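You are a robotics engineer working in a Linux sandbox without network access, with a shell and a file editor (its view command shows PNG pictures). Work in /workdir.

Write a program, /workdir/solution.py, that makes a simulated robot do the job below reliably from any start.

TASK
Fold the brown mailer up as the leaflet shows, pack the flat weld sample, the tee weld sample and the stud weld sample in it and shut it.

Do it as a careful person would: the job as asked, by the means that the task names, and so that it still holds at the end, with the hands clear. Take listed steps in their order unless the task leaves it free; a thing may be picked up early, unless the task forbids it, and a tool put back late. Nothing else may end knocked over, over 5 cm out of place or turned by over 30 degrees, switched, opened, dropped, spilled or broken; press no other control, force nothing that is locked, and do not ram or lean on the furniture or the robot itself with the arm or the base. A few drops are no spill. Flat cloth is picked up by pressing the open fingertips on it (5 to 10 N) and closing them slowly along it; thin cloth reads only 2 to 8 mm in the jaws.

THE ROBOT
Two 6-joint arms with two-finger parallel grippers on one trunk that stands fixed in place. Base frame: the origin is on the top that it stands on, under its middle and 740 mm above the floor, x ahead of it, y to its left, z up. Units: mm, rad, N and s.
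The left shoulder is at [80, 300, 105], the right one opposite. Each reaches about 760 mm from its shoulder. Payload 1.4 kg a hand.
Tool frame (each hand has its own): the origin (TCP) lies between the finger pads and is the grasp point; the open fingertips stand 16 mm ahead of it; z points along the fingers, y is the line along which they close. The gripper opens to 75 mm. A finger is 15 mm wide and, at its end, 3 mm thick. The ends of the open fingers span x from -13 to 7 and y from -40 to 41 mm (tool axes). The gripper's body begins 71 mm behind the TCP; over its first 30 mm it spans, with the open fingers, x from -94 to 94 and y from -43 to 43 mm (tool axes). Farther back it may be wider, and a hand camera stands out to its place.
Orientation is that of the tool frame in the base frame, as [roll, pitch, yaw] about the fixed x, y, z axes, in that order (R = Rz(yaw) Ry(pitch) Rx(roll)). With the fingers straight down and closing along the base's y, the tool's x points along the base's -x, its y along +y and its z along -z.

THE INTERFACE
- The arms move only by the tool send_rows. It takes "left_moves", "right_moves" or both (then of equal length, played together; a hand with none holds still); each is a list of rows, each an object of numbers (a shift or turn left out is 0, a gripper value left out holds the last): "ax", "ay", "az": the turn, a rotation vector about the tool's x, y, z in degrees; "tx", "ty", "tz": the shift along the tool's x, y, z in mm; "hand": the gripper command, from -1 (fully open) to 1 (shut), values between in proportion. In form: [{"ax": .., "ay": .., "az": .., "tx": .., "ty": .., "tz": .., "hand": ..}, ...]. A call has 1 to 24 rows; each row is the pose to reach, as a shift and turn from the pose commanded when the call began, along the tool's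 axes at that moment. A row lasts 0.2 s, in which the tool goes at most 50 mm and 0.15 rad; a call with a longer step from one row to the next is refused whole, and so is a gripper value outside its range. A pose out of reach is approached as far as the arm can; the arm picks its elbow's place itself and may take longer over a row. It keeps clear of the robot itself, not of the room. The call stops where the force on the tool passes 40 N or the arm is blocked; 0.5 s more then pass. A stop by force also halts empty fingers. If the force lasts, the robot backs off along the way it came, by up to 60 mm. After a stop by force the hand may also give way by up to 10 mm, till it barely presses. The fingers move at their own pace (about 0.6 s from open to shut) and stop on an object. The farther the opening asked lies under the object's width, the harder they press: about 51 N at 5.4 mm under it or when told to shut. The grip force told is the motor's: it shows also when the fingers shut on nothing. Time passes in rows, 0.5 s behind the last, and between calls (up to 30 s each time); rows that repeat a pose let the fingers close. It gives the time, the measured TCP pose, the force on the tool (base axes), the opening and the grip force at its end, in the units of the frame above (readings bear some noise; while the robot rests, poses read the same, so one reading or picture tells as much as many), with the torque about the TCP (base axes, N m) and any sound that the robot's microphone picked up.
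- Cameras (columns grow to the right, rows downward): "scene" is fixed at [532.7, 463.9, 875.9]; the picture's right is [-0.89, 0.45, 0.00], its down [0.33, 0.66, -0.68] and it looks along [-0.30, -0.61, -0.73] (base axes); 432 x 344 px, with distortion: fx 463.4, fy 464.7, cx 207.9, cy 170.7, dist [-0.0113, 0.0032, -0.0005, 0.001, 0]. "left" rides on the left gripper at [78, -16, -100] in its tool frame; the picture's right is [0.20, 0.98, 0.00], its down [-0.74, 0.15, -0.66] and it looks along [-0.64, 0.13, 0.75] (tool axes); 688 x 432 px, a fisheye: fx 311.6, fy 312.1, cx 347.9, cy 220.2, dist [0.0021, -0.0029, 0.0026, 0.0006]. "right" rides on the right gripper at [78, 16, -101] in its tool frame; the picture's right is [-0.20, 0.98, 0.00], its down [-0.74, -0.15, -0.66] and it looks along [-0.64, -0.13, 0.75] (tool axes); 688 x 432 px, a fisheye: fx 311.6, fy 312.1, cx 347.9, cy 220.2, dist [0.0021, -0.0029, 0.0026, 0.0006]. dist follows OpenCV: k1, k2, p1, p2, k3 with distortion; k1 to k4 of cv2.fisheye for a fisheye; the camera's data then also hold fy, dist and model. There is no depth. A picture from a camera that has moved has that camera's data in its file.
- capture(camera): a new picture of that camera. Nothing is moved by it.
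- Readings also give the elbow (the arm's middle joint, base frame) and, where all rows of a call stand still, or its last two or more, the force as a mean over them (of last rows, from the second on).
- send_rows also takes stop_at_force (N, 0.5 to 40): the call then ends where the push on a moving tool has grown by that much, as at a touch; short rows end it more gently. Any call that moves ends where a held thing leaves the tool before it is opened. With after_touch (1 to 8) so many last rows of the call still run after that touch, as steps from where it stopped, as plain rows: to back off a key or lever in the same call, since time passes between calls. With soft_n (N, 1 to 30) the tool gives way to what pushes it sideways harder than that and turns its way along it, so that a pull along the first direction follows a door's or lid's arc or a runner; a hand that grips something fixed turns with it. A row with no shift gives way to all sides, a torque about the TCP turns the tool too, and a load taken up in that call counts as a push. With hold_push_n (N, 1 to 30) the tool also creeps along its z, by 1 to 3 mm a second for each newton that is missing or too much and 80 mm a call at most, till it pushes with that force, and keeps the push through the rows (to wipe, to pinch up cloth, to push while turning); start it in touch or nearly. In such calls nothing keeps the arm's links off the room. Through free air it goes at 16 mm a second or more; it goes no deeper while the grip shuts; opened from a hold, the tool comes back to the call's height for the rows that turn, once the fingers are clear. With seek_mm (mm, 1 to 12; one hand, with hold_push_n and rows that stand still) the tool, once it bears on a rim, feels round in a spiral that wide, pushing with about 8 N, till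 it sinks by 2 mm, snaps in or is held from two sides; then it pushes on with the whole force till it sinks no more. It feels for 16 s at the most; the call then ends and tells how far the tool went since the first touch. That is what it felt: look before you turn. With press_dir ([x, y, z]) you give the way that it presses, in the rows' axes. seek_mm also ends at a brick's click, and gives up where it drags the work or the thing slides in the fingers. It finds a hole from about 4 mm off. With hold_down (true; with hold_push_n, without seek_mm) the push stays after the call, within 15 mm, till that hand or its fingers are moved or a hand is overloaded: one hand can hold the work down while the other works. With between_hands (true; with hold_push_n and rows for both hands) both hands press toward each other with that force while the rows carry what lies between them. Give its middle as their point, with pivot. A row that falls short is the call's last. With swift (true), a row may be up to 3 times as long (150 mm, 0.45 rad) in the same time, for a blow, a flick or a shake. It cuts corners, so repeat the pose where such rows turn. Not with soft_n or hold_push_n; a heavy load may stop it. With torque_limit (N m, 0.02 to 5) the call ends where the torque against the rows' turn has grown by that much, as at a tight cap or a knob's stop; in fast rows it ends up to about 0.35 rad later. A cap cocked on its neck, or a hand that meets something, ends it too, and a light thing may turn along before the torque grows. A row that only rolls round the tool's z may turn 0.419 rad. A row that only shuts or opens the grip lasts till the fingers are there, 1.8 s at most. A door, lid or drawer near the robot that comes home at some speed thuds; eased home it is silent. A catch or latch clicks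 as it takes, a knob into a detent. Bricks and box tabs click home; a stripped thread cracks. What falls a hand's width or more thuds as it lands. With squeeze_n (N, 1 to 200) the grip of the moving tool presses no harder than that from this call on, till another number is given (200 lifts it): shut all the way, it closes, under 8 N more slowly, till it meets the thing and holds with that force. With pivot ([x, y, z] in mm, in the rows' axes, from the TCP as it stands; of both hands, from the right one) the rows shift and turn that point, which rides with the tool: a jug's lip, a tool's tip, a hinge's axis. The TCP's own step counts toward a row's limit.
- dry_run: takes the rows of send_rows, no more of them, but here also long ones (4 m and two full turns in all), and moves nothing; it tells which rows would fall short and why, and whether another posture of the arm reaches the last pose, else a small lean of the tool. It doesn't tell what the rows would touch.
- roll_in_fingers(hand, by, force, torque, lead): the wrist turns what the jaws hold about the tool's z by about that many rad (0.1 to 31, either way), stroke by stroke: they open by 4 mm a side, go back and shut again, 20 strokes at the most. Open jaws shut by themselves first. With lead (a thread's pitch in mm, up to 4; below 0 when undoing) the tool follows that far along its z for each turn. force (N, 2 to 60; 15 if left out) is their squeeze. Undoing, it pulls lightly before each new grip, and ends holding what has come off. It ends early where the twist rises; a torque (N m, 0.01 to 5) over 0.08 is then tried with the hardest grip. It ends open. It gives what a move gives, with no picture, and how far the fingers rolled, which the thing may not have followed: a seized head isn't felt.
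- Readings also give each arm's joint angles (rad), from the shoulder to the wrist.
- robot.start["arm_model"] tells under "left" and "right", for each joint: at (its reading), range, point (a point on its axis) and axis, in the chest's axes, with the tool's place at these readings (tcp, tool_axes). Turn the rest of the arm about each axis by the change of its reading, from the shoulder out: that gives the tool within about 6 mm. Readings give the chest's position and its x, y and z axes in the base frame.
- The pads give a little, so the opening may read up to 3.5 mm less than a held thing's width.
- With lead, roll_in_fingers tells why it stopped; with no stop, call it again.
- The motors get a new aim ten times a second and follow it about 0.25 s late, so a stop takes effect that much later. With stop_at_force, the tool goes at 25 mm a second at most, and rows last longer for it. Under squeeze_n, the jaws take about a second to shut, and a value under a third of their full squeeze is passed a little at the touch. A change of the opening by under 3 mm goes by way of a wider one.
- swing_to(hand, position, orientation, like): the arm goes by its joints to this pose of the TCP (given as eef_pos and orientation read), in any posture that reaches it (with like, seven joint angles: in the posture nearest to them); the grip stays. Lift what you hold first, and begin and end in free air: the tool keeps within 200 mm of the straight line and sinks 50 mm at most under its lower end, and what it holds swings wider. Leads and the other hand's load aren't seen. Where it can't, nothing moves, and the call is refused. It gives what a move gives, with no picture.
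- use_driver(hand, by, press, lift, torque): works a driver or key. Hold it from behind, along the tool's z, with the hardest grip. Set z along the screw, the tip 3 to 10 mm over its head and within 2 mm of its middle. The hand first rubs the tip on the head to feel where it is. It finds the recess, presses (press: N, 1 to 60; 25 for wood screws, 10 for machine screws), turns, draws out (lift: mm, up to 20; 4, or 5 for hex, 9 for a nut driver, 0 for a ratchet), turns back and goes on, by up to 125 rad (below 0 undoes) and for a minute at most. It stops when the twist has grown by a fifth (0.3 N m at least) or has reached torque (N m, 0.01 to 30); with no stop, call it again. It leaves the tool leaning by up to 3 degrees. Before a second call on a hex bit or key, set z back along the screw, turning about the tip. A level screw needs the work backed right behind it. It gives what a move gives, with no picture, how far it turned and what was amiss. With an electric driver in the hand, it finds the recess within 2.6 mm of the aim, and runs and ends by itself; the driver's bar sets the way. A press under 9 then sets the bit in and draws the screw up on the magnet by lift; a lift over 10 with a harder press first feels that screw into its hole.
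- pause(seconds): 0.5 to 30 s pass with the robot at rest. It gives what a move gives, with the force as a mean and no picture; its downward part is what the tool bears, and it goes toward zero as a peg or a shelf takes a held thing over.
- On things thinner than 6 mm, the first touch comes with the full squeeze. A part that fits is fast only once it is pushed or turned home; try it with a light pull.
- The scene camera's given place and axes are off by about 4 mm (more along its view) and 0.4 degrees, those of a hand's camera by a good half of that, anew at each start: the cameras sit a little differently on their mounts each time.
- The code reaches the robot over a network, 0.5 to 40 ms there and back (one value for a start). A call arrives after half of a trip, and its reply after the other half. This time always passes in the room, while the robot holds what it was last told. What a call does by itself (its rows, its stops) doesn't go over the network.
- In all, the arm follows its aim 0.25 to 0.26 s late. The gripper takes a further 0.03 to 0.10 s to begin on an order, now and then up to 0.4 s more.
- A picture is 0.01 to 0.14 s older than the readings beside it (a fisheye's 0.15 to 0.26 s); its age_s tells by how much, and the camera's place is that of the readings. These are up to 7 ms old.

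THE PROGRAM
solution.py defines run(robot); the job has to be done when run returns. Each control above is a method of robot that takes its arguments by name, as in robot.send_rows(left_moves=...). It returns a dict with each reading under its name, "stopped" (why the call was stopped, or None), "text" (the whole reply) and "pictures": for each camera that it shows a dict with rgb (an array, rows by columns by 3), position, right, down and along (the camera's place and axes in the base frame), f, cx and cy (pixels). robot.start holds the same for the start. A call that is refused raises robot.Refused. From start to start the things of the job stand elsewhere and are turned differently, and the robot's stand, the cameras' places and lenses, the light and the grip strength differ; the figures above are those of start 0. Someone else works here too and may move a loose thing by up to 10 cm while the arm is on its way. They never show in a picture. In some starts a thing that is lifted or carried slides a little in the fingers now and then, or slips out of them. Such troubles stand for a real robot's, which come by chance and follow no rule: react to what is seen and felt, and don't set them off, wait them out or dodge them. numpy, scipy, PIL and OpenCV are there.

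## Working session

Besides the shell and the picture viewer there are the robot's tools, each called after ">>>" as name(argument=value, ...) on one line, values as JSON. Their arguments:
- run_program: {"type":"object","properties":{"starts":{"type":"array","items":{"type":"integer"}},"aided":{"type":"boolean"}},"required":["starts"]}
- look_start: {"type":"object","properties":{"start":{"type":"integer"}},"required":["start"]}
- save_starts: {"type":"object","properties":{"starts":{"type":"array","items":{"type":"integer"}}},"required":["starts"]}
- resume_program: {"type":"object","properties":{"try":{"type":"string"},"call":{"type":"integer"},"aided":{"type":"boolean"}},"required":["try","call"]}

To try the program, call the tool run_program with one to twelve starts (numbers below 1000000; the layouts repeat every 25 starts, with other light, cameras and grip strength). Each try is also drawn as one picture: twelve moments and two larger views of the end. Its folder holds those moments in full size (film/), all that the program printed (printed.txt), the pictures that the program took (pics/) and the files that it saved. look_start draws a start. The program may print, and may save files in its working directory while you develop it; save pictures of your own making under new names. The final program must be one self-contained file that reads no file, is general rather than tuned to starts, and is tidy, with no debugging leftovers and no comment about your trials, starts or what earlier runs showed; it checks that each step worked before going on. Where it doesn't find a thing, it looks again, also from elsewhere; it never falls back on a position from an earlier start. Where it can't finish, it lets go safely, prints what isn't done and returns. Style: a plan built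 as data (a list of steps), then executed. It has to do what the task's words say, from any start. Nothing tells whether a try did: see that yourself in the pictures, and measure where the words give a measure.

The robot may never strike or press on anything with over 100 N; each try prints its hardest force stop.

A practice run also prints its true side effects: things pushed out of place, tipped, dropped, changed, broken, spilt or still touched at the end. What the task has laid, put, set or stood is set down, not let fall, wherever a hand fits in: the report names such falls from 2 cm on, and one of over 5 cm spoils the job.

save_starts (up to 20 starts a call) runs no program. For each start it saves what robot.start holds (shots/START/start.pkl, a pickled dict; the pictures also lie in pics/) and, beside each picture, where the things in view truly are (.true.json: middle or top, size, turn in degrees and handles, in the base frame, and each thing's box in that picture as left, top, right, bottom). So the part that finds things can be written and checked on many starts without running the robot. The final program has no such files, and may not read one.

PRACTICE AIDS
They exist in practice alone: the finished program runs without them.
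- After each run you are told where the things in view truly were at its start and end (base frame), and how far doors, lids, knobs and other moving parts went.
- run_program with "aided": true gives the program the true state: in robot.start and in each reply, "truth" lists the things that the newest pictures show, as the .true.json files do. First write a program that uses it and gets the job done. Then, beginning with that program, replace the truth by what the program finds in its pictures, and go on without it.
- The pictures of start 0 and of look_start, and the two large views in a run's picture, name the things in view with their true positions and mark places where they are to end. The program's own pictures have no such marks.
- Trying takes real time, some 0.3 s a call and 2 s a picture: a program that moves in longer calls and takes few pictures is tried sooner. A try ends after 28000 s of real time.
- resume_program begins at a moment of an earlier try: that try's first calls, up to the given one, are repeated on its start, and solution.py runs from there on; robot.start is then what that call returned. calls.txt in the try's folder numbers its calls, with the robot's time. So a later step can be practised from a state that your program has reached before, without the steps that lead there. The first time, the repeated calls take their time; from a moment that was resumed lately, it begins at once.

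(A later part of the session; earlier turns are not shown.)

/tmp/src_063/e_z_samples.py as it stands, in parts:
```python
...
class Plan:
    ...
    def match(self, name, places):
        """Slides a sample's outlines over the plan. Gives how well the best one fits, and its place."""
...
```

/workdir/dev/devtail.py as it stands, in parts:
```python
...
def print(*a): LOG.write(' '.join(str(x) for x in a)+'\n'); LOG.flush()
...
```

```bash
cd /workdir; cat > /tmp/pr2.py <<'EOF'
import re,glob,sys
for s in sys.argv[2:]:
    d='/workdir/runs/%s_start%s'%(sys.argv[1],s)
    L=[re.sub(r' +',' ',l.rstrip()) for l in open(d+'/log.txt')]
    idx=[i for i,l in enumerate(L) if l.startswith('--') and 'roll_in' in l]
    seen=set()
    for i in idx:
        blk=[]
        for l in L[i+1:]:
            blk.append(l)
            if 'look' in l: break
        h=[l.split()[1] for l in blk if re.match(r'\d+ [lr] ',l)][0]
        if h in seen: continue
        seen.add(h)
        print('##',s,h)
        go=False
        for l in blk:
            m=re.match(r'\d+ [lr] (\S+) e (\S+) F (\S+) w([\d.]+)/(\d+) ?(.*)',l)
            if m:
                g=list(map(int,m[1].split(','))); e=list(map(int,m[2].split(','))); F=m[3].split(',')
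                if g[2]<=31: go=True
                ch=' '.join(re.findall(r'(?:top|inner|outer).=\S+',m[6])).replace('top','t').replace('inner','i').replace('outer','o').replace('-=','').replace('+=','')
                if go and (ch or int(m[5])>3): print('[x%d y%d z%d F%s w%s/%s %s]'%(abs(g[0]+e[0]),g[1]+e[1],g[2]+e[2],F[2],m[4],m[5],ch),end=' ')
                if go and 13<float(m[4])<16.5 and int(m[5])<3 and g[2]<12: print()
            elif 'click' in l: print('CLICK',end=' ')
        print()
EOF
python3 /tmp/pr2.py 063 9 2 4 6 8
```

```text
## 9 l
[x64 y-1 z29 F0 w53.8/0 o90 t58 i68] [x65 y2 z21 F0 w48.5/1 t63 i74] [x91 y26 z30 F19 w2.2/54 t69 i106] [x81 y2 z12 F1 w9.4/21 i111] [x83 y-6 z3 F24 w9.1/21 ] [x84 y-6 z3 F21 w8.6/55 t71] [x84 y1 z11 F15 w8.6/54 ] [x82 y-2 z6 F4 w14.9/0 i105] 
[x81 y-1 z10 F-4 w12.2/1 i108] [x82 y-1 z10 F0 w9.6/6 i111] [x83 y-9 z0 F18 w9.8/6 ] [x82 y-8 z1 F19 w8.9/51 ] [x83 y-2 z5 F7 w8.9/51 ] 
[x80 y0 z10 F-1 w14.6/1 t68 i106] [x82 y1 z10 F-1 w9.4/17 i111] [x83 y-7 z1 F18 w9.1/17 ] [x84 y-7 z1 F20 w8.9/54 ] [x84 y-2 z7 F12 w8.6/54 ] [x81 y-4 z5 F5 w15.4/3 i106] [x91 y24 z30 F18 w2.2/54 ] [x83 y-1 z9 F0 w9.4/9 i111] [x84 y-8 z-2 F19 w8.6/54 ] [x82 y-1 z4 F15 w8.6/54 ] 
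[x80 y2 z9 F-1 w14.4/0 i107] [x82 y2 z9 F0 w9.4/7 i111] [x83 y-5 z0 F18 w9.6/8 ] [x83 y-6 z0 F19 w8.6/54 ] [x82 y0 z5 F9 w8.6/55 ] 
[x80 y2 z10 F-4 w14.2/0 i107] [x82 y2 z10 F0 w9.1/24 i111] [x84 y-5 z0 F19 w8.9/24 ] [x84 y-5 z0 F20 w8.9/24 ] [x83 y1 z7 F19 w8.9/24 ] [x83 y1 z5 F11 w14.9/0 i108] 
[x74 y0 z35 F0 w37.9/1 o86 t55 i83] [x95 y-33 z85 F-3 w37.9/0 o52 t46 i66] 
## 2 l
[x65 y0 z31 F3 w56.3/0 o90 t61 i61] [x67 y2 z23 F0 w47.7/0 o86 t67 i72] [x89 y21 z31 F17 w2.2/56 o90 t70 i109] [x83 y5 z15 F0 w9.6/6 ] [x83 y-2 z3 F14 w9.6/7 t76 i104] [x83 y-3 z3 F15 w9.0/56 ] [x84 y2 z7 F-1 w9.0/57 ] 
[x83 y0 z13 F0 w9.6/7 ] [x84 y-6 z2 F17 w9.9/4 ] [x84 y-6 z2 F19 w9.0/57 ] [x83 y-1 z6 F1 w9.0/56 ] 
[x83 y1 z12 F0 w9.3/12 ] [x83 y-5 z2 F16 w9.6/9 ] [x83 y-7 z1 F15 w9.0/57 ] [x83 y1 z6 F0 w9.0/57 ] 
[x82 y4 z12 F-1 w9.6/7 ] [x83 y-3 z2 F16 w9.6/7 ] [x84 y-3 z2 F17 w9.0/57 ] [x84 y2 z6 F0 w9.0/56 ] 
[x82 y3 z13 F0 w9.3/22 ] [x82 y-5 z3 F21 w9.0/22 ] [x83 y-5 z3 F23 w8.6/57 ] [x85 y2 z11 F9 w8.6/56 t78] 
[x82 y1 z11 F0 w9.6/7 ] [x82 y-6 z1 F16 w9.6/4 ] [x83 y-6 z2 F15 w9.0/57 ] [x85 y0 z6 F-1 w8.6/56 ] 

## 2 r
[x65 y1 z35 F3 w56.3/1 t48 i69] [x68 y3 z25 F2 w48.0/1 t54 i81] [x81 y2 z14 F2 w12.2/1 t60 i116] [x82 y2 z14 F1 w9.6/7 i119] [x84 y-8 z0 F13 w9.6/7 ] [x84 y-8 z0 F14 w8.6/56 t62] [x82 y-2 z4 F7 w8.6/56 ] [x82 y-2 z4 F7 w14.4/0 t59] 
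[x81 y-4 z10 F-5 w14.1/1 t56] [x83 y-4 z9 F0 w10.6/4 ] [x83 y-14 z-1 F16 w10.6/2 t59] [x84 y-14 z-1 F16 w8.6/57 ] [x83 y-8 z4 F7 w8.6/56 ] 
[x81 y-6 z9 F0 w14.4/1 t54] [x82 y-5 z9 F-1 w9.6/9 t58] [x83 y-13 z-1 F18 w9.6/9 t60] [x85 y-13 z-2 F17 w8.6/56 ] [x83 y-7 z3 F14 w8.6/56 ] 
[x81 y-6 z8 F0 w14.4/1 t56] [x84 y-5 z8 F0 w8.6/56 t59 i121] [x83 y-5 z8 F0 w8.3/56 ] [x80 y-6 z7 F1 w14.7/0 t55 i119] 
[x83 y-5 z8 F-2 w9.6/7 t59] [x84 y-12 z-2 F18 w9.3/11 t61] [x84 y-12 z-2 F17 w8.6/56 ] [x83 y-5 z4 F16 w8.6/57 ] 
[x80 y-5 z7 F1 w14.4/1 t56] [x83 y-3 z7 F1 w9.0/19 t59] [x84 y-11 z-2 F19 w9.0/18 t61] [x85 y-11 z-3 F20 w8.6/57 ] [x84 y-7 z4 F16 w8.6/57 ] 
[x72 y-8 z32 F-3 w37.8/1 o86 t43 i98] [x92 y-38 z85 F-4 w37.8/0 o52 t35 i72] 
## 4 l
[x64 y4 z33 F1 w55.9/0 o90 t62 i58] [x68 y8 z25 F0 w48.3/1 o86 t68 i68] [x89 y24 z33 F16 w2.2/56 o90 i106] [x82 y6 z12 F2 w9.7/5 t70 i110] [x84 y-3 z0 F17 w9.8/4 t76 i104] [x84 y-2 z0 F18 w8.8/55 ] [x83 y2 z5 F9 w8.7/54 ] 
[x82 y3 z8 F1 w9.4/9 ] [x85 y-4 z-1 F20 w9.0/30 ] [x85 y-4 z-1 F21 w9.0/30 ] [x83 y1 z5 F16 w9.0/30 ] [x84 y1 z4 F16 w14.7/0 i102] 
[x82 y4 z8 F0 w9.0/29 ] [x85 y-3 z0 F20 w9.0/30 t78] [x85 y-3 z0 F20 w9.0/30 ] [x82 y3 z6 F13 w9.0/29 ] 
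[x82 y3 z8 F1 w9.1/24 ] [x85 y-4 z0 F20 w9.1/24 ] [x85 y-4 z0 F21 w8.7/57 ] [x84 y2 z6 F13 w8.5/56 t80] [x82 y2 z5 F11 w14.6/0 i100] 
[x83 y2 z8 F1 w9.0/33 ] [x85 y-5 z-1 F22 w9.0/31 ] [x85 y-5 z-1 F22 w9.0/32 ] CLICK [x83 y1 z6 F16 w9.0/32 ] 

## 4 r
[x67 y-1 z27 F2 w55.9/1 t68 i60] [x68 y1 z19 F-1 w48.2/1 o86 t72 i67] [x84 y-4 z20 F17 w8.7/57 o90 t70 i104] [x83 y0 z14 F0 w9.9/8 i110] [x84 y-5 z3 F12 w9.9/9 t79 i102] [x85 y-5 z3 F11 w8.7/56 ] [x84 y0 z6 F0 w8.5/55 ] 
[x83 y0 z13 F-2 w9.5/18 ] CLICK [x84 y-5 z2 F15 w10.1/4 ] [x85 y-5 z2 F17 w9.0/56 ] [x84 y-1 z5 F0 w8.8/57 ] [x82 y0 z7 F1 w15.0/1 i100] 

## 6 l
[x65 y1 z32 F2 w56.3/1 t72 i47] [x68 y3 z23 F2 w46.0/1 o87 t80 i58] [x88 y24 z31 F20 w2.2/56 o90 t72 i102] [x83 y3 z15 F2 w14.3/0 t70 i109] [x83 y4 z14 F1 w9.4/21 t72] [x83 y-4 z4 F23 w9.4/21 t79 i102] [x83 y-4 z4 F25 w9.0/56 ] CLICK [x84 y3 z12 F12 w8.8/55 ] [x85 y4 z13 F0 w14.8/0 i99] 

## 6 r
[x65 y3 z33 F0 w55.9/1 t68 i53] [x70 y5 z23 F0 w38.9/2 t78 i66] [x66 y4 z24 F1 w48.1/1 o86 t75 i61] [x84 y-4 z21 F18 w8.7/56 o90 t70 i108] [x81 y2 z15 F1 w9.2/20 i110] [x83 y-5 z5 F18 w9.2/19 t76 i104] [x84 y-5 z5 F20 w8.7/55 ] [x84 y2 z12 F6 w8.6/56 ] 
[x82 y-3 z13 F-1 w9.4/18 ] [x83 y-10 z3 F20 w9.1/48 t80 i100] CLICK [x83 y-11 z2 F14 w8.7/55 ] [x83 y-5 z6 F0 w8.7/56 ] 

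## 8 l
[x66 y0 z31 F1 w55.7/1 t66 i54] [x68 y2 z22 F-1 w47.9/4 o86 t73 i64] [x68 y4 z22 F2 w46.5/0 t71 i68] [x81 y4 z13 F4 w14.8/8 o89 t73 i100] [x81 y4 z13 F3 w14.7/8 ] [x84 y5 z13 F3 w8.8/58 t68 i112] [x84 y4 z13 F0 w8.7/58 ] [x82 y4 z14 F0 w14.8/1 i105] [x83 y5 z13 F3 w9.0/33 t70 i110] [x86 y-3 z3 F25 w9.0/34 ] [x86 y-3 z3 F25 w9.0/33 ] [x85 y4 z11 F18 w9.0/34 ] [x85 y0 z5 F1 w15.0/0 i107] 
[x84 y2 z9 F0 w9.0/31 t73] [x86 y-6 z0 F21 w9.0/31 ] [x86 y-6 z0 F21 w9.0/31 ] [x84 y2 z7 F17 w9.0/31 ] 
[x83 y3 z8 F0 w9.5/7 ] [x84 y-5 z0 F19 w9.6/8 t75 i105] [x84 y-4 z-1 F17 w8.8/58 ] [x83 y0 z4 F9 w8.7/58 ] 
[x83 y4 z9 F0 w9.3/11 ] [x84 y-3 z0 F17 w9.5/11 ] [x84 y-4 z0 F18 w8.7/58 ] [x83 y2 z5 F8 w8.6/58 t77 i103] 
[x83 y5 z10 F0 w9.7/4 ] [x85 y-4 z-1 F19 w9.7/4 ] [x85 y-4 z-1 F18 w8.9/55 ] [x84 y2 z4 F6 w8.8/55 ] 

## 8 r
[x69 y3 z29 F1 w46.8/1 o88 t67 i65] [x71 y4 z22 F-1 w38.8/2 t70 i76] [x67 y4 z23 F-2 w48.1/1 o86 i69] [x84 y-6 z19 F16 w8.7/58 o90 i105] [x83 y3 z15 F0 w9.3/8 i110] [x84 y-3 z2 F16 w9.7/4 t76 i105] [x85 y-3 z2 F14 w8.7/58 ] [x84 y1 z5 F3 w8.6/58 ] 
[x83 y1 z12 F0 w9.3/9 ] [x84 y-5 z1 F17 w9.6/5 t78 i102] [x85 y-5 z1 F18 w8.7/57 ] [x84 y0 z5 F8 w8.6/58 ] 
[x83 y2 z12 F0 w9.5/7 ] [x85 y-4 z1 F17 w9.6/7 ] [x84 y-4 z2 F17 w8.7/57 ] [x84 y1 z6 F4 w8.6/57 ] 
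[x82 y1 z11 F0 w9.5/7 ] [x84 y-5 z1 F18 w9.6/7 ] [x85 y-4 z1 F18 w8.7/58 ] [x83 y1 z5 F3 w8.6/58 ] 
[x83 y1 z12 F0 w9.1/23 ] [x85 y-6 z3 F21 w9.0/23 ] [x85 y-6 z3 F22 w8.6/58 t80] CLICK [x83 y1 z10 F13 w8.5/58 ] 
```

```bash
cd /workdir; python3 /tmp/pr2.py 063 10 11 14 18 24
```

```text
## 10 l
[x66 y1 z31 F2 w53.8/0 t70 i53] [x67 y5 z23 F2 w47.8/0 t76 i59] [x88 y24 z28 F21 w2.3/54 t71 i104] [x84 y4 z13 F5 w9.2/21 i109] [x87 y-3 z3 F26 w9.4/21 t80 i100] CLICK [x87 y-3 z3 F27 w9.0/54 ] [x85 y3 z11 F17 w9.0/54 ] 

## 10 r
[x64 y-2 z32 F4 w55.9/1 t72 i48] [x68 y0 z22 F2 w45.5/1 o87 t79 i60] [x66 y1 z21 F0 w50.8/1 t77] [x79 y1 z13 F6 w15.9/14 o89 t75 i97] [x81 y1 z12 F4 w12.7/5 t71 i105] [x83 y1 z12 F2 w8.7/53 i110] [x84 y1 z12 F10 w8.5/54 ] [x82 y1 z11 F0 w9.7/5 ] [x84 y-6 z0 F17 w9.7/6 t79 i101] [x84 y-6 z-1 F19 w8.7/54 ] [x82 y0 z3 F22 w8.7/54 ] 
[x82 y2 z9 F0 w9.4/18 ] CLICK [x84 y-6 z-1 F25 w9.2/17 ] [x86 y-6 z0 F24 w8.7/53 t82 i99] [x84 y1 z6 F21 w8.5/53 ] 

## 11 l
[x65 y2 z29 F1 w55.8/0 o88 t61 i63] [x67 y4 z21 F0 w48.1/1 t65 i73] [x87 y24 z30 F21 w2.1/59 o90 t70 i109] [x82 y4 z14 F0 w9.3/23 ] [x85 y-3 z4 F25 w9.3/23 t73] [x86 y-4 z4 F26 w8.8/59 i106] [x85 y3 z12 F11 w8.7/59 t75] 
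[x84 y2 z12 F-1 w9.3/20 ] [x86 y-5 z3 F21 w9.3/21 ] [x86 y-5 z2 F20 w8.8/59 i104] [x85 y1 z10 F9 w8.7/59 ] 
[x83 y1 z11 F0 w9.3/20 ] [x85 y-6 z3 F20 w9.3/20 ] [x86 y-6 z3 F20 w8.8/58 i102] [x85 y0 z10 F8 w8.7/58 ] 
[x84 y-1 z11 F0 w9.2/20 ] [x85 y-8 z2 F21 w9.2/20 ] [x86 y-8 z2 F22 w8.8/58 ] CLICK [x85 y-2 z9 F7 w8.7/59 ] [x85 y-7 z5 F4 w14.7/0 i99] 

## 11 r
[x66 y0 z32 F3 w56.5/0 t67 i53] [x67 y1 z23 F1 w48.1/1 o86 t75 i61] [x82 y2 z15 F0 w14.6/10 o89 i100] [x82 y2 z15 F0 w14.5/10 ] [x85 y2 z15 F3 w8.6/58 t69 i111] [x83 y1 z15 F3 w8.6/58 ] [x82 y1 z15 F0 w14.8/1 i104] [x83 y0 z14 F0 w9.1/20 t67 i113] [x82 y-8 z4 F26 w9.1/20 t73 i108] [x82 y-7 z4 F27 w8.6/58 ] [x83 y0 z12 F14 w8.6/59 ] [x82 y-5 z6 F3 w14.6/0 i105] 
[x83 y-3 z11 F0 w9.3/9 ] [x82 y-10 z0 F16 w9.5/10 t76] [x82 y-11 z0 F18 w8.6/57 ] [x83 y-5 z5 F4 w8.6/56 ] [x84 y-4 z5 F5 w14.5/0 i103] 
[x83 y-3 z11 F0 w9.1/20 ] [x82 y-11 z2 F21 w9.1/21 ] [x83 y-11 z2 F21 w8.7/58 t78] [x84 y-4 z9 F12 w8.6/58 ] 
[x84 y-5 z10 F-1 w9.3/9 ] [x82 y-12 z-1 F16 w9.5/10 ] [x82 y-13 z-1 F19 w8.7/58 ] [x83 y-7 z4 F11 w8.6/58 i101] 
[x83 y-3 z11 F0 w9.2/18 ] [x83 y-12 z2 F21 w9.1/18 t80] CLICK [x83 y-12 z1 F21 w8.6/58 ] [x84 y-4 z9 F10 w8.6/59 ] [x81 y-7 z5 F4 w14.8/1 i99] 

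## 14 l
[x65 y5 z30 F-1 w58.6/2 t64 i59] [x68 y6 z22 F0 w47.8/0 t68 i70] [x88 y24 z31 F22 w2.2/50 o90 t70 i105] [x84 y3 z14 F1 w9.2/20 i109] [x84 y-3 z3 F24 w9.2/19 t77 i103] [x85 y-3 z3 F25 w8.6/50 ] [x83 y4 z11 F9 w8.6/51 ] [x82 y-5 z6 F2 w14.6/0 i101] 
[x84 y-2 z10 F0 w9.2/18 ] [x85 y-10 z0 F23 w9.2/18 t80] CLICK [x86 y-10 z0 F24 w8.6/51 ] [x85 y-3 z8 F11 w8.6/51 ] [x83 y-5 z5 F4 w15.1/2 i99] 

## 14 r
[x66 y2 z34 F3 w56.2/0 o86 t64 i58] [x68 y3 z23 F0 w51.0/2 t70 i67] [x84 y-6 z21 F19 w8.6/51 o90 i105] [x83 y3 z15 F0 w9.2/18 i110] [x84 y-4 z5 F23 w9.2/17 t75 i105] [x85 y-4 z5 F24 w8.6/50 ] [x85 y3 z13 F9 w8.6/51 ] [x84 y0 z11 F2 w14.6/0 i103] 
[x84 y2 z15 F0 w9.2/18 ] [x84 y-6 z5 F21 w9.2/18 t78] [x84 y-5 z5 F20 w8.6/50 ] [x85 y2 z13 F11 w8.6/50 ] [x83 y-2 z9 F2 w14.6/0 i101] 
[x83 y3 z14 F3 w9.5/10 ] CLICK [x84 y-3 z4 F17 w9.7/11 t80] [x84 y-3 z4 F19 w8.6/51 ] [x85 y2 z9 F4 w8.6/50 ] [x85 y3 z10 F1 w14.6/0 i99] 

## 18 l
[x65 y1 z32 F3 w58.8/0 o86 t62 i58] [x66 y5 z24 F1 w48.4/0 o90 t69 i66] [x90 y23 z29 F18 w2.1/56 t72 i102] [x82 y6 z12 F11 w9.4/16 i110] [x85 y0 z0 F18 w9.6/7 ] [x85 y0 z0 F17 w8.6/55 i108] [x83 y5 z4 F14 w8.6/55 ] 
[x83 y6 z8 F0 w9.1/19 ] [x85 y-2 z0 F20 w9.1/19 t74] [x87 y-1 z-1 F19 w8.6/56 i106] [x83 y5 z5 F16 w8.6/56 ] [x83 y4 z4 F12 w14.3/0 i103] 
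[x83 y4 z9 F0 w9.4/10 t76] [x86 y0 z1 F17 w9.6/11 ] [x86 y0 z1 F19 w8.6/54 ] [x85 y4 z4 F7 w8.6/54 ] 
[x83 y4 z9 F-1 w9.1/19 ] [x86 y-3 z1 F20 w9.1/19 t78] [x87 y-2 z0 F19 w8.6/56 i102] [x85 y5 z7 F15 w8.6/56 ] 
[x84 y4 z8 F0 w9.4/10 ] [x86 y-2 z1 F18 w9.4/10 ] CLICK [x86 y-3 z0 F19 w8.6/56 t80] [x82 y2 z4 F11 w8.6/55 ] 
[x72 y-1 z33 F-2 w38.2/0 i99] 
## 18 r
[x65 y1 z33 F3 w55.9/0 t71 i47] [x68 y2 z24 F1 w46.5/1 o87 t80 i57] [x78 y3 z17 F10 w21.1/55 o89 t89 i75] [x78 y3 z17 F10 w21.6/9 ] [x84 y3 z16 F9 w8.8/55 t72 i108] [x85 y3 z16 F6 w8.6/56 ] [x82 y3 z15 F1 w14.8/0 i106] [x83 y2 z13 F2 w9.4/19 t74] CLICK [x86 y-5 z4 F24 w9.1/20 t81 i100] [x87 y-5 z4 F24 w8.6/56 ] [x85 y2 z11 F14 w8.6/55 ] 

## 24 l
[x67 y1 z32 F0 w55.6/0 t67 i56] [x67 y3 z23 F-2 w47.9/1 o89 t72 i63] [x90 y18 z36 F2 w1.9/59 t70 i109] [x84 y6 z13 F1 w9.2/20 ] [x86 y-2 z3 F24 w9.2/21 t76 i105] [x85 y-3 z3 F24 w8.5/60 ] [x85 y4 z10 F21 w8.5/60 ] [x84 y6 z12 F0 w14.5/0 i102] 
[x85 y6 z13 F0 w9.0/23 ] [x84 y-2 z3 F19 w9.0/24 t77] [x84 y-2 z3 F22 w8.5/60 ] [x83 y5 z10 F21 w8.5/60 ] 
[x84 y7 z12 F1 w9.0/22 ] [x83 y-2 z2 F24 w9.0/22 t80 i101] CLICK [x84 y-1 z2 F22 w8.5/59 ] [x83 y5 z9 F20 w8.5/60 ] 

## 24 r
[x66 y-3 z33 F3 w56.4/0 t60 i58] [x69 y0 z22 F1 w45.9/1 o86 t69 i70] [x83 y-4 z21 F20 w8.5/60 o90 t70 i105] [x86 y0 z14 F-1 w9.3/25 i110] [x87 y-7 z5 F25 w9.2/24 ] [x88 y-7 z5 F28 w8.7/60 t72] [x86 y-1 z12 F15 w8.7/60 ] 
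[x83 y3 z14 F-1 w9.3/21 ] [x85 y-4 z5 F18 w9.2/21 ] [x86 y-3 z6 F21 w8.5/60 t75] [x86 y3 z12 F10 w8.7/60 ] 
[x84 y2 z14 F0 w9.2/31 ] [x86 y-5 z4 F27 w9.0/31 ] [x86 y-5 z5 F24 w8.7/60 ] [x86 y2 z13 F13 w8.7/60 ] 
[x84 y1 z13 F-1 w9.3/20 ] [x85 y-6 z4 F24 w9.2/20 ] [x87 y-6 z4 F26 w8.7/60 t77 i103] [x86 y0 z12 F11 w8.5/59 ] 
[x84 y-2 z12 F1 w9.2/21 ] [x86 y-10 z3 F24 w9.2/21 ] [x87 y-9 z3 F23 w8.7/59 t79] [x86 y-3 z10 F13 w8.7/59 ] 
[x84 y-1 z12 F1 w9.6/9 ] [x87 y-7 z3 F19 w9.2/30 ] [x87 y-8 z3 F18 w8.7/59 ] [x86 y-2 z9 F7 w8.7/59 ] 
```

```bash
cd /workdir; dev/L 063 9 545 700 150 | cut -c1-125 | awk 'NR<=12 || /look|--|=|STOP/' | head -90
```

```text
545 l -83,-6,0 e 1,6,5 F 0,2,9 w8.6/55 
546 l -83,-6,0 e 0,7,5 F 0,1,9 w14.6/0 
547 l -79,4,13 e -1,-2,-3 F -1,-3,-4 w14.2/0 inner-=107 
548 l -79,4,13 e -3,-2,-3 F 0,6,0 w9.1/24 inner-=111 
549 l -79,4,7 e -5,-9,-7 F 0,-2,19 w8.9/24 
550 l -79,4,7 e -5,-9,-7 F 0,-2,20 w8.9/24 
552 l -84,-5,0 e 1,6,7 F 0,-12,19 w8.9/24 
553 l -84,-5,0 e 1,6,5 F -1,-2,11 w14.9/0 inner-=108 
554 l -70,-4,37 e -4,4,-2 F -1,3,0 w37.9/1 outer-=86 top-=55 inner-=83 
555 l -95,-37,86 e 0,4,-1 F 2,-1,-3 w37.9/0 outer-=52 top-=46 inner-=66 
556 l -95,-37,110 e 1,5,-1 F 0,1,-5 w37.9/0 
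# route l 14 rows margin -3, 0.0s
557 l -80,-4,110 e 3,0,0 F -1,-7,-3 w59.8/0 lid=-3 
560 look l s-291 d -1,-1,0 top+:-5/1 inner+:45/39 
-- 560 roll_in
565 l -69,-6,49 e -2,0,-3 F -5,3,0 w56.9/0 outer-=82 
566 l -64,1,30 e -2,1,-1 F -4,-1,1 w53.8/1 outer-=88 inner-=82 
567 l -66,2,22 e -1,2,0 F -1,-3,0 w48.2/0 top-=50 inner-=88 
571 l -81,3,13 e 1,0,1 F -1,-1,-1 w13.9/1 M263,-18,-126 be+=81 outer-=90 top-=55 inner-=119 
573 l -81,3,7 e -2,-9,-6 F -2,1,15 w9.1/32 top-=61 
577 l -84,-7,0 e 0,6,5 F 0,0,4 w14.6/0 inner-=117 
578 l -80,4,13 e 0,-3,-2 F -1,0,-4 w14.4/0 inner-=113 
579 l -80,4,13 e -2,-3,-2 F 0,0,0 w9.4/8 top-=64 inner-=116 
582 wait top-=66
583 l -84,-6,2 e 1,4,3 F -1,-7,2 w8.6/54 inner-=114 
584 l -84,-6,2 e 1,4,4 F 0,4,5 w14.4/0 inner-=112 
585 l -80,5,13 e 0,-5,-2 F 0,5,0 w14.4/0 inner-=110 
586 l -80,5,13 e -2,-5,-2 F 0,-4,0 w9.1/20 inner-=114 
589 wait top-=68
590 l -85,-7,2 e 1,7,7 F -1,-7,9 w8.4/54 inner-=112 
591 l -85,-7,2 e 2,2,4 F 0,1,4 w14.4/0 inner-=108 
593 l -80,5,13 e -2,-7,-3 F 1,7,-2 w9.1/17 inner-=112 
596 wait top-=70
598 l -85,-9,0 e 2,5,5 F -1,0,6 w14.4/0 inner-=108 
599 l -80,5,13 e -2,-7,-3 F -1,-2,-4 w14.6/1 top-=68 
600 l -80,5,13 e -3,-7,-3 F 0,6,-3 w9.4/8 inner-=112 
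606 l -80,5,13 e -1,-5,-1 F 1,6,-2 w14.4/0 inner-=107 
607 l -80,5,13 e -2,-5,-1 F 1,7,0 w9.1/20 inner-=112 
611 l -84,-7,2 e 2,7,7 F 1,0,11 w8.4/55 top-=70 
612 l -84,-7,2 e 3,2,3 F 0,-1,1 w14.6/0 top-=68 inner-=107 
613 l -70,-2,37 e -3,-1,-2 F -1,7,0 w37.9/0 outer-=86 top-=54 inner-=84 
614 l -96,-34,86 e 1,4,1 F 2,0,-3 w37.7/0 M261,-16,-124 outer-=52 top-=46 inner-=70 
619 look l s-35 d 0,-1,0 back:89/92 lid:-0/-4 back ear+:78/82 top+:-5/1 inner+:45/39 top-:48/46 
-- 619 roll_in
626 l -70,-5,49 e -2,-2,-3 F -5,4,1 w56.4/0 outer-=82 
627 l -64,1,30 e -2,0,-1 F -3,-5,2 w52.8/1 top-=42 inner-=88 
628 l -66,3,22 e 0,0,1 F -4,-7,3 w48.5/3 outer-=85 inner-=95 
630 r 96,25,32 e -7,-2,-3 F 0,2,21 w2.2/54 outer-=90 top-=54 inner-=120 
633 l -82,2,7 e -3,-9,-7 F 0,1,18 w9.8/4 top-=60 
637 l -84,-6,0 e 0,7,5 F -1,-4,6 w14.6/0 inner-=118 
638 l -81,3,13 e 1,0,-1 F 1,4,-3 w14.2/0 inner-=116 
639 l -81,3,13 e 0,1,0 F 1,7,0 w10.3/3 inner-=120 
645 l -81,3,13 e 1,0,-2 F 0,5,0 w14.4/0 inner-=115 
646 l -81,3,13 e -1,0,-2 F 2,6,1 w9.4/11 inner-=120 
651 l -85,-4,0 e 1,7,5 F -2,-3,7 w14.6/0 inner-=118 
653 l -81,4,13 e -2,1,-1 F 0,-5,-1 w9.1/30 inner-=120 
658 l -85,-4,2 e 3,3,3 F -2,-6,2 w14.6/0 inner-=115 
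660 l -81,3,13 e -1,-2,-2 F 0,7,-1 w9.6/8 inner-=120 
665 l -85,-6,0 e 0,7,5 F -2,-7,8 w14.6/0 inner-=117 
666 l -81,4,13 e 0,1,-2 F 0,0,-4 w14.4/0 inner-=115 
667 l -81,4,13 e -2,1,-2 F 0,0,0 w9.6/3 inner-=118 
669 l -81,4,7 e -3,-7,-5 F 0,2,15 w8.9/55 top-=62 
672 l -84,-3,2 e 1,5,3 F -2,0,6 w14.6/0 inner-=116 
673 l -71,-4,37 e -3,1,-2 F 0,6,0 w37.9/0 outer-=85 top-=47 inner-=92 
674 l -95,-37,86 e 0,7,1 F 1,0,-3 w37.7/0 M259,-15,-123 be+=83 wing-=4 outer-=52 top-=38 inner-=72 
679 look l FAILED s-46 d 2,-2,-1 back:89/92 back ear+:78/83 top+:-5/0 inner+:45/39 wing-:0/4 top-:48/38 inner-:66/72 
680 l -80,-4,153 e 0,1,1 F -1,-7,-4 w59.8/0 lid=-12 
682 look l s-12 d -1,-1,0 back:89/92 lid:-8/-12 back ear+:78/83 top+:-5/0 inner+:45/39 wing-:0/4 inner-:67/72 
-- 682 roll_in
686 l -69,-6,49 e -2,2,-2 F -5,5,1 w56.9/0 outer-=81 
687 l -65,0,30 e -1,3,1 F -2,-5,1 w54.0/0 outer-=87 top-=36 inner-=90 
688 l -67,1,22 e 0,4,2 F -2,-5,0 w48.2/0 top-=39 inner-=97 
693 r 97,25,32 e -7,-1,-2 F 0,0,18 w2.2/54 outer-=90 top-=50 inner-=123 
695 l -81,4,13 e 0,1,0 F 0,-3,0 w10.6/10 top-=54 
696 l -81,4,7 e -3,-8,-7 F 2,5,17 w9.8/7 top-=60 inner-=120 
```

```bash
cd /workdir; cat src/f_eyes.py | sed -n 1,330p
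```

```text
def make_marks():
    """Points along the flat blank's edges: (panel, panel across the edge or -1, x, y, outward x, outward y)."""
    names, marks = list(PANELS), []
    shapes = [np.float32(PANELS[name][3]) for name in names]
    for index, shape in enumerate(shapes):
        corners = shape if cv2.contourArea(shape, True) > 0 else shape[::-1]
        for a, b in zip(corners, np.roll(corners, -1, 0)):
            n, along = int(np.linalg.norm(b - a) / 5), unit(b - a)
            out = np.array([along[1], -along[0]])
            for point in (a + (b - a) * (i + 0.5) / n for i in range(n)):
                across = next((k for k, outline in enumerate(shapes) if k != index
                               and cv2.pointPolygonTest(outline, tuple(point + 3.5 * out), False) >= 0), -1)
                if across < 0 or PANELS[names[across]][0] != names[index]:
                    marks.append((index, across, *point, *out))
    return np.array(marks)


def outline(mailer):
    """Where the marks now are."""
    flat = np.c_[MARKS[:, 2:4], np.full(len(MARKS), CARD / 2), np.ones(len(MARKS))]
    return np.einsum("nij,nj->ni", mailer.panels[OWNER, :3], flat)


def covered(frames, eye, points):
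    """Which points the mailer's panels, in these frames, hide from an eye."""
    hidden = np.zeros(len(points), bool)
    for name, flat in zip(PANELS, np.linalg.inv(frames)):
        start, ends = apply(flat, eye), apply(flat, points)
        part = (CARD / 2 - start[2]) / (ends[:, 2] - start[2] + 1e-9)
        met = (start + part[:, None] * (ends - start))[:, :2]
        inside = (met @ HULLS[name][:, :2].T + HULLS[name][:, 2]).max(1) < 1.5
        hidden |= inside & (part > 0) & (part < 1) & (np.abs(ends[:, 2] - CARD / 2) > 2.5)
    return hidden


def shadowed(spheres, eye, points):
    """Which points these spheres hide from an eye."""
    middles = spheres[:, :3] - eye
    clear = np.linalg.norm(middles, axis=1) > spheres[:, 3] + 22
    lengths = np.linalg.norm(points - eye, axis=1)[:, None]
    reach = (points - eye) / lengths @ middles[clear].T
    miss = (middles[clear] ** 2).sum(1) - reach ** 2
    return ((reach > 0) & (reach < lengths) & (miss < (spheres[clear, 3] + 1.5) ** 2)).any(1)


def nudge(values):
    """A small shift (mm) and turn (degrees) as a frame."""
    return rigid(rotation(np.radians(values[3:])), values[:3])


def twist(point, axis):
    """Turn and shift at the origin for one degree about an axis."""
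    return np.radians(np.r_[axis, np.cross(point, axis)])


def nudges(frame):
    """The twists that go with a nudge's six values in a frame."""
    axes = frame[:3, :3].T
    return np.vstack([np.c_[0 * axes, axes], [twist(frame[:3, 3], axis) for axis in axes]])


MARKS = make_marks()
OWNER, ACROSS = MARKS[:, 0].astype(int), MARKS[:, 1].astype(int)
IS_CREASE = np.array([k >= 0 and PANELS[list(PANELS)[i]][0] == list(PANELS)[k] for i, k in zip(OWNER, ACROSS)])
HANGS_ON = np.array([[hinge in lineage(name) for hinge in HINGES] for name in PANELS])

# What the pictures tell, and how well it is known beforehand (mm, degrees).
UNKNOWNS = {"place": [30, 30, 8], "angles": [0.2] * len(HINGES), "scene": [4] * 3 + [0.4] * 3,
            "shake": [0.3] * 3 + [0.07] * 3}
for side in HANDS:
    UNKNOWNS |= {side: [2] * 3 + [0.25] * 3, side + " joints": [1, 1, 1, 2.7, 2.7, 2.7],
                 side + " play": [0.05, 0.05, 0.05, 0.2, 0.2, 0.2], side + " footing": [50] * 3 + [0.3, 0.4, 0.01]}
FOOTING_PITCH = -0.9
TABLE = (300, 0), 720  # middle and half size of the square that is searched for samples
ENDS = np.cumsum([len(spread) for spread in UNKNOWNS.values()])
PART = {name: np.arange(end - len(spread), end) for (name, spread), end in zip(UNKNOWNS.items(), ENDS)}


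class Eyes:
    """A Kalman filter over the mailer's place and folds and the arms' and cameras' errors, fed by edges."""

    def __init__(self, rig):
        self.rig = rig
        self.state = np.zeros(ENDS[-1])
        self.doubt = np.diag(np.concatenate(list(UNKNOWNS.values())) ** 2)
        self.posture = {hand: arm.joints for hand, arm in rig.arms.items()}
        self.random = np.random.default_rng(0)
        self.last, self.sightings, self.packed = None, {name: [] for name in SAMPLES}, {}
        self.table = np.zeros((2 * TABLE[1] // 5 + 1,) * 2)
        self.support, self.cases, self.warm = 0, [], {}
        for hand, arm in rig.arms.items():
            self.state[PART[hand + " footing"][4]] = FOOTING_PITCH
            tcp, twists = self.tool(hand)
            self.measure(arm.tcp[:3, 3] - tcp[:3, 3], (np.cross(twists[:, :3], tcp[:3, 3]) + twists[:, 3:]).T, 1.5)
        self.tell_arms()

    @property
    def mailer(self):
        return Mailer(self.state[PART["place"]], dict(zip(HINGES, self.state[PART["angles"]])))

    def forget(self, indices, values, spreads):
        self.state[indices] = values
        self.doubt[indices, :] = self.doubt[:, indices] = 0
        self.doubt[indices, indices] = np.square(spreads)

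    def measure(self, misses, moves, noise):
        """Takes in measurements, given how far the state misses them and how each unknown moves them."""
        gain = self.doubt @ moves.T @ np.linalg.inv(moves @ self.doubt @ moves.T + noise ** 2 * np.eye(len(misses)))
        self.state += gain @ misses
        self.doubt -= gain @ moves @ self.doubt

    def expect(self, name, angle, spread=8):
        """A crease has been worked and should now stand at about this angle."""
        self.forget([PART["angles"][HINGES.index(name)]], angle, spread)

    def expect_either(self, *cases):
        """A hand's next look decides between cases, each {crease: (angle, spread)}. Till then the first is taken."""
        self.cases = cases
        for name, values in cases[0].items():
            self.expect(name, *values)

    def loosen(self, names, spread):
        """These creases may have given a little."""
        for index in (PART["angles"][HINGES.index(name)] for name in names):
            self.doubt[index, index] += spread ** 2

    def spread(self, name):
        index = PART["angles"][HINGES.index(name)]
        return np.sqrt(self.doubt[index, index])

    def disturb(self, mm=3, degrees=1.2):
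        """The mailer has been touched, so it may have slid."""
        self.doubt[PART["place"], PART["place"]] += np.square([mm, mm, degrees])

    def carried(self, motion, mm=4, degrees=2):
        """The mailer has gone along with a hand."""
        frame, place = motion @ self.mailer.frame, self.mailer.place
        yaw = np.degrees(np.arctan2(frame[1, 0], frame[0, 0]))
        self.state[PART["place"]] = *frame[:2, 3], place[2] + wrap(yaw - place[2])
        self.disturb(mm, degrees)

    def tool(self, hand):
        """The tool's true frame, and how each unknown moves it."""
        arm, twists = self.rig.arms[hand], np.zeros((len(self.state), 6))
        errors = np.radians(self.state[PART[hand + " joints"]] + self.state[PART[hand + " play"]])
        tcp, points, axes = arm.chain(arm.joints + errors + arm.sag(arm.joints))
        footing = nudge(self.state[PART[hand + " footing"]])
        twists[PART[hand + " joints"]] = twists[PART[hand + " play"]] = list(map(twist, apply(footing, points), axes))
        twists[PART[hand + " footing"]] = nudges(footing)
        return footing @ tcp, twists

    def camera(self, view, name):
        """The camera's true frame, and how each unknown moves it."""
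        frame, twists = view.given, np.zeros((len(self.state), 6))
        if name in HANDS:
            tcp, twists = self.tool(name)
            frame = tcp @ inverse(self.rig.arms[name].tcp) @ frame
        frame = frame @ nudge(self.state[PART[name]] + self.state[PART["shake"]])
        twists[PART[name]] = twists[PART["shake"]] = nudges(frame)
        return frame, twists

    def edges(self, view, name, panels=np.ones(len(PANELS), bool)):
        """The mailer's edges that should show: points, their pixels and how the unknowns move these."""
        mailer, (camera, twists) = self.mailer, self.camera(view, name)
        frames, eye = mailer.panels, camera[:3, 3]
        own, next_to = frames[OWNER], frames[ACROSS]
        flat = np.c_[MARKS[:, 2:4], np.full(len(MARKS), CARD / 2), np.ones(len(MARKS))]
        points, beside = (np.einsum("nij,nj->ni", f, flat)[:, :3] for f in (own, next_to))
        out, face = np.einsum("nij,nj->ni", own[:, :3, :2], MARKS[:, 4:]), own[:, :3, 2]
        along, sight = np.cross(face, out), eye - points
        front, next_front = (np.sign((sight * f[:, :3, 2]).sum(1))[:, None] for f in (own, next_to))
        bend = np.degrees(np.arccos((face * next_to[:, :3, 2]).sum(1).clip(-1, 1)))
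        narrow = np.array([panel[:3] in ("top", "inn") for panel in PANELS])[OWNER]
        scored = IS_CREASE & (bend < 10) & (front[:, 0] > 0) & ~narrow
        folded = IS_CREASE & (bend > 30)
        cut = ~IS_CREASE & ((ACROSS < 0) | (np.linalg.norm(points - beside, axis=1) > 6))
        thick = cut & ((sight * out).sum(1) > 0)
        lift = np.where(folded[:, None], (front * face + next_front * next_to[:, :3, 2]) * 0.75, front * face)
        points = points + CARD / 2 * lift * ~thick[:, None]

        def pixels(p):
            return view.pixels(apply(inverse(camera), p))

        at = pixels(points)
        flow = np.stack([pixels(points + step) - at for step in np.eye(3)], -1)
        tangent = np.einsum("nij,nj->ni", flow, along)
        scale = view.focus[0] / np.linalg.norm(sight, axis=1)
        normals = tangent[:, ::-1] * (1, -1) / np.linalg.norm(tangent, axis=1)[:, None]
        pull = np.einsum("ni,nij->nj", normals, flow)
        widths = thick * CARD * np.abs((pull * face).sum(1)) + scored * 6 * np.abs((pull * out).sum(1))
        shown = ((scored & (widths > 3) | folded | cut) & (view.sample(view.usable, at) > 0.9) & (points[:, 2] > -1)
                 & (np.linalg.norm(tangent, axis=1) > 0.35 * scale) & panels[OWNER])
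        for side in "+-":
            if mailer.angles["top" + side] + mailer.angles["inner" + side] > 150:
                shown &= ~np.isin(OWNER, [list(PANELS).index(wall + " ear" + side) for wall in ("front", "back")])
                shown &= ~(cut & (OWNER == list(PANELS).index("inner" + side)))
        shown[shown] = ~covered(frames, eye, points[shown]) & ~shadowed(view.blockers, eye, points[shown])
        wrench = np.c_[np.cross(points, pull), pull]
        moves = -wrench @ twists.T
        moves[:, PART["place"]] = np.c_[pull[:, :2], wrench @ twist(mailer.frame[:3, 3], UP)]
        creases = [mailer.crease(hinge) for hinge in HINGES]
        moves[:, PART["angles"]] = wrench @ np.array([twist(c[:3, 3], -c[:3, 1]) for c in creases]).T * HANGS_ON[OWNER]
        noise = np.hypot(0.7, scale * np.select([cut, scored], [0.4, 0.7], 1.2))
        return SimpleNamespace(**{key: value[shown] for key, value in dict(
            points=points, out=out, at=at, normals=normals, widths=widths, scored=scored, cut=cut, moves=moves,
            noise=noise, owner=OWNER).items()})

    @staticmethod
    def matches(view, edges, windows):
        """For each edge point the four strongest edges across it: their offsets in pixels and strengths."""
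        offsets = np.arange(-windows.max() - 1, windows.max() + 1.1, 0.5)
        normals = edges.normals[:, None]
        line = edges.at[:, None] + normals * offsets[:, None]
        half = normals * np.maximum(edges.widths, 2)[:, None, None] / 2

        tangents = normals[..., ::-1] * (1, -1)

        def slope(pixels, blur):
            return sum(view.slope(pixels + k * tangents, normals, blur) for k in (-2, 0, 2)) / 3

        def band(fall, rise):
            return np.sqrt(np.maximum(-fall, 0) * np.maximum(rise, 0))

        step = np.abs(slope(line, 0.9)) / 0.1
        score = band(slope(line - half, 2.5), slope(line + half, 2.5))
        flutes = np.sort([band(*(view.slope(line + side * 0.8 * half + k * tangents, normals, 0.9) for side in (-1, 1)))
                          for k in (-4, -2, 0, 2, 4)], axis=0)[-2] / np.where(edges.widths < 3, 0.07, 0.14)[:, None]
        thick = np.maximum(flutes, np.minimum(step, np.where(edges.widths < 3, 1.2, 0.5)[:, None]))
        strength = np.where(edges.scored[:, None], np.minimum(score / 0.022, 1 + score),
                            np.where(edges.widths[:, None] > 1, thick, step)) * view.sample(view.usable, line)
        peaks = (strength >= maximum_filter1d(strength, 7)) & (strength > 0.45) & (np.abs(offsets) < windows[:, None])
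        best = np.argsort(-strength * peaks, axis=1)[:, :4]
        return offsets[best], np.take_along_axis(np.minimum(strength, 1.3) / 1.3 * peaks, best, 1)

    def roughly(self, view, name, prior, share):
        """Draws many guesses at the unknowns and closes in on those that put most edges on edges."""
        edges = self.edges(view, name)
        values, vectors = np.linalg.eigh(self.doubt)
        root = vectors * np.sqrt(values.clip(1e-9))
        _, sizes, ways = np.linalg.svd(edges.moves @ root, full_matrices=False)
        ways = ways[:max(1, (sizes > 5).sum())].T
        effect = np.float32(edges.moves @ root @ ways)
        lead = ways.T @ np.linalg.solve(root, self.state - prior)
        offsets, strengths = map(np.float32, self.matches(
            view, edges, (3 * share * np.linalg.norm(effect, axis=1) + 4).clip(0, 70)))
        guesses = self.random.normal(0, 1.2 * share, (2500, ways.shape[1]))
        for _ in range(7):
            moved = np.float32(guesses) @ effect.T
            blur = np.maximum(0.3 * moved.std(0), 1.5)
            fit = np.max([s / (1 + ((moved - o) / blur) ** 2) for o, s in zip(offsets.T, strengths.T)], 0)
            order = np.argsort(((guesses + lead) ** 2).sum(1) - fit.sum(1))[:40]
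            best = guesses[order]
            guesses = best[self.random.integers(0, 40, 900) * self.random.integers(1, 41, 900) // 40]
            guesses = guesses + self.random.normal(0, 0.6 / np.sqrt(40), (900, 40)) @ (best - best.mean(0))
        self.state += root @ ways @ best[:10].mean(0)

    def swing(self, view, name, hinge, prior):
        """Tries a crease at all its likely angles and keeps the one that puts most edges on edges."""
        index, spread = PART["angles"][HINGES.index(hinge)], self.spread(hinge)
        loose = [k for k, h in enumerate(HINGES) if self.spread(h) > 4 and h not in lineage(hinge)]
        counted = HANGS_ON[:, HINGES.index(hinge)] & ~HANGS_ON[:, loose].any(1)
        best = []
        for angle in prior[index] + np.arange(-3.5 * spread, 3.5 * spread, 2.5):
            self.state[index] = angle
            edges = self.edges(view, name, counted)
            support = -((angle - prior[index]) / spread) ** 2 / 2
            if len(edges.at):
                offsets, strengths = self.matches(view, edges, 3 * edges.noise + 1)
                support += np.sum((strengths / (1 + (offsets / (2 * edges.noise[:, None])) ** 2)).max(1) - 0.3)
            best.append((support, angle))
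        self.state[index] = max(best)[1]

    def finely(self, view, name, prior, window):
        """One robust least-squares step. Gives the edges, which of them were found, and the new doubt."""
        edges = self.edges(view, name)
        offsets, strengths = self.matches(view, edges, window * edges.noise + 1)
        nearest = (strengths / (1 + (offsets / window) ** 2)).argmax(1)[:, None]
        offsets, strengths = (np.take_along_axis(a, nearest, 1)[:, 0] for a in (offsets, strengths))
        known, step = np.linalg.inv(self.doubt), np.zeros(len(prior))
        for slack in (window / 2, window / 3, 1):
            misses = (offsets - edges.moves @ step) / edges.noise
            weights = strengths / (1 + (misses / slack) ** 2) ** 2
            share = np.bincount(edges.owner, np.abs(misses) + 9 * (strengths == 0) < 2 * slack)[edges.owner]
            weights *= (share > 0.45 * np.bincount(edges.owner)[edges.owner] + 2) / (2 * edges.noise) ** 2
            doubt = np.linalg.inv(known + edges.moves.T * weights @ edges.moves)
            step = doubt @ (edges.moves.T @ (weights * offsets) + known @ (prior - self.state))
        self.state += step
        return edges, (strengths > 0) & (np.abs(misses) < 1.5), (doubt + doubt.T) / 2

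    def fit(self, view, name, prior, share=1.0):
        """Fits the mailer to a picture. Gives False, and is back at the prior, where it doesn't match."""
        loose = [hinge for hinge in HINGES if self.spread(hinge) > 4]
        stages = [(self.roughly, prior, share), (self.roughly, prior, 0.35 * share)]
        stages += [(self.swing, hinge, prior) for hinge in loose]
        for stage, *values in stages + [(self.finely, prior, window) for window in (5, 3, 2.5)]:
            if len(self.edges(view, name).at) < 30:
                self.state = prior
                return False
            result = stage(view, name, *values)
        edges, found, doubt = result
        self.support = found.sum() - 1.5 * (~found).sum()
        if np.average(found, weights=1 + 2 * edges.cut) < 0.66:
            self.state = prior
            return False
        self.doubt = doubt
        return True

    def search(self, view, name, mm, degrees):
        """Looks for the mailer far from where it was, in a plan view of the picture."""
        camera, mailer, cell = self.camera(view, name)[0], self.mailer, 3
        points = outline(mailer)
        along = np.einsum("nij,nj->ni", mailer.panels[OWNER, :3, :2], MARKS[:, :3:-1] * (-1, 1))
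        use = ((ACROSS < 0) | IS_CREASE & (points[:, 2] > 20)) & (np.abs(along[:, 2]) < 0.3)
        use &= ~covered(mailer.panels, camera[:3, 3], points)
        arms, along, layers = (points - mailer.frame[:3, 3])[use], along[use], np.round(points[use, 2] / 12)
        n, margin = mm // cell, 310 // cell
        steps = np.arange(-n - margin, n + margin + 1) * cell
        ground = np.stack(np.meshgrid(steps + mailer.place[0], steps + mailer.place[1], indexing="ij"), -1)
        maps = {}
        for layer in np.unique(layers):
            plane = np.dstack([ground, np.full(ground.shape[:2], 12 * layer + 2)])
            at = view.pixels(apply(inverse(camera), plane))
            level = cv2.GaussianBlur(view.sample(view.level, at), (0, 0), 0.9)
            usable = cv2.erode(view.sample(view.usable, at), np.ones((5, 5), np.uint8))
            dx, dy = np.gradient(level)
            for k in range(12):
                across, lengthwise = (np.abs(dx * cosd(15 * k + a) + dy * sind(15 * k + a)) for a in (90, 0))
                edge = np.float32(np.minimum((across - lengthwise) / 0.04, 1).clip(0) * usable)
```

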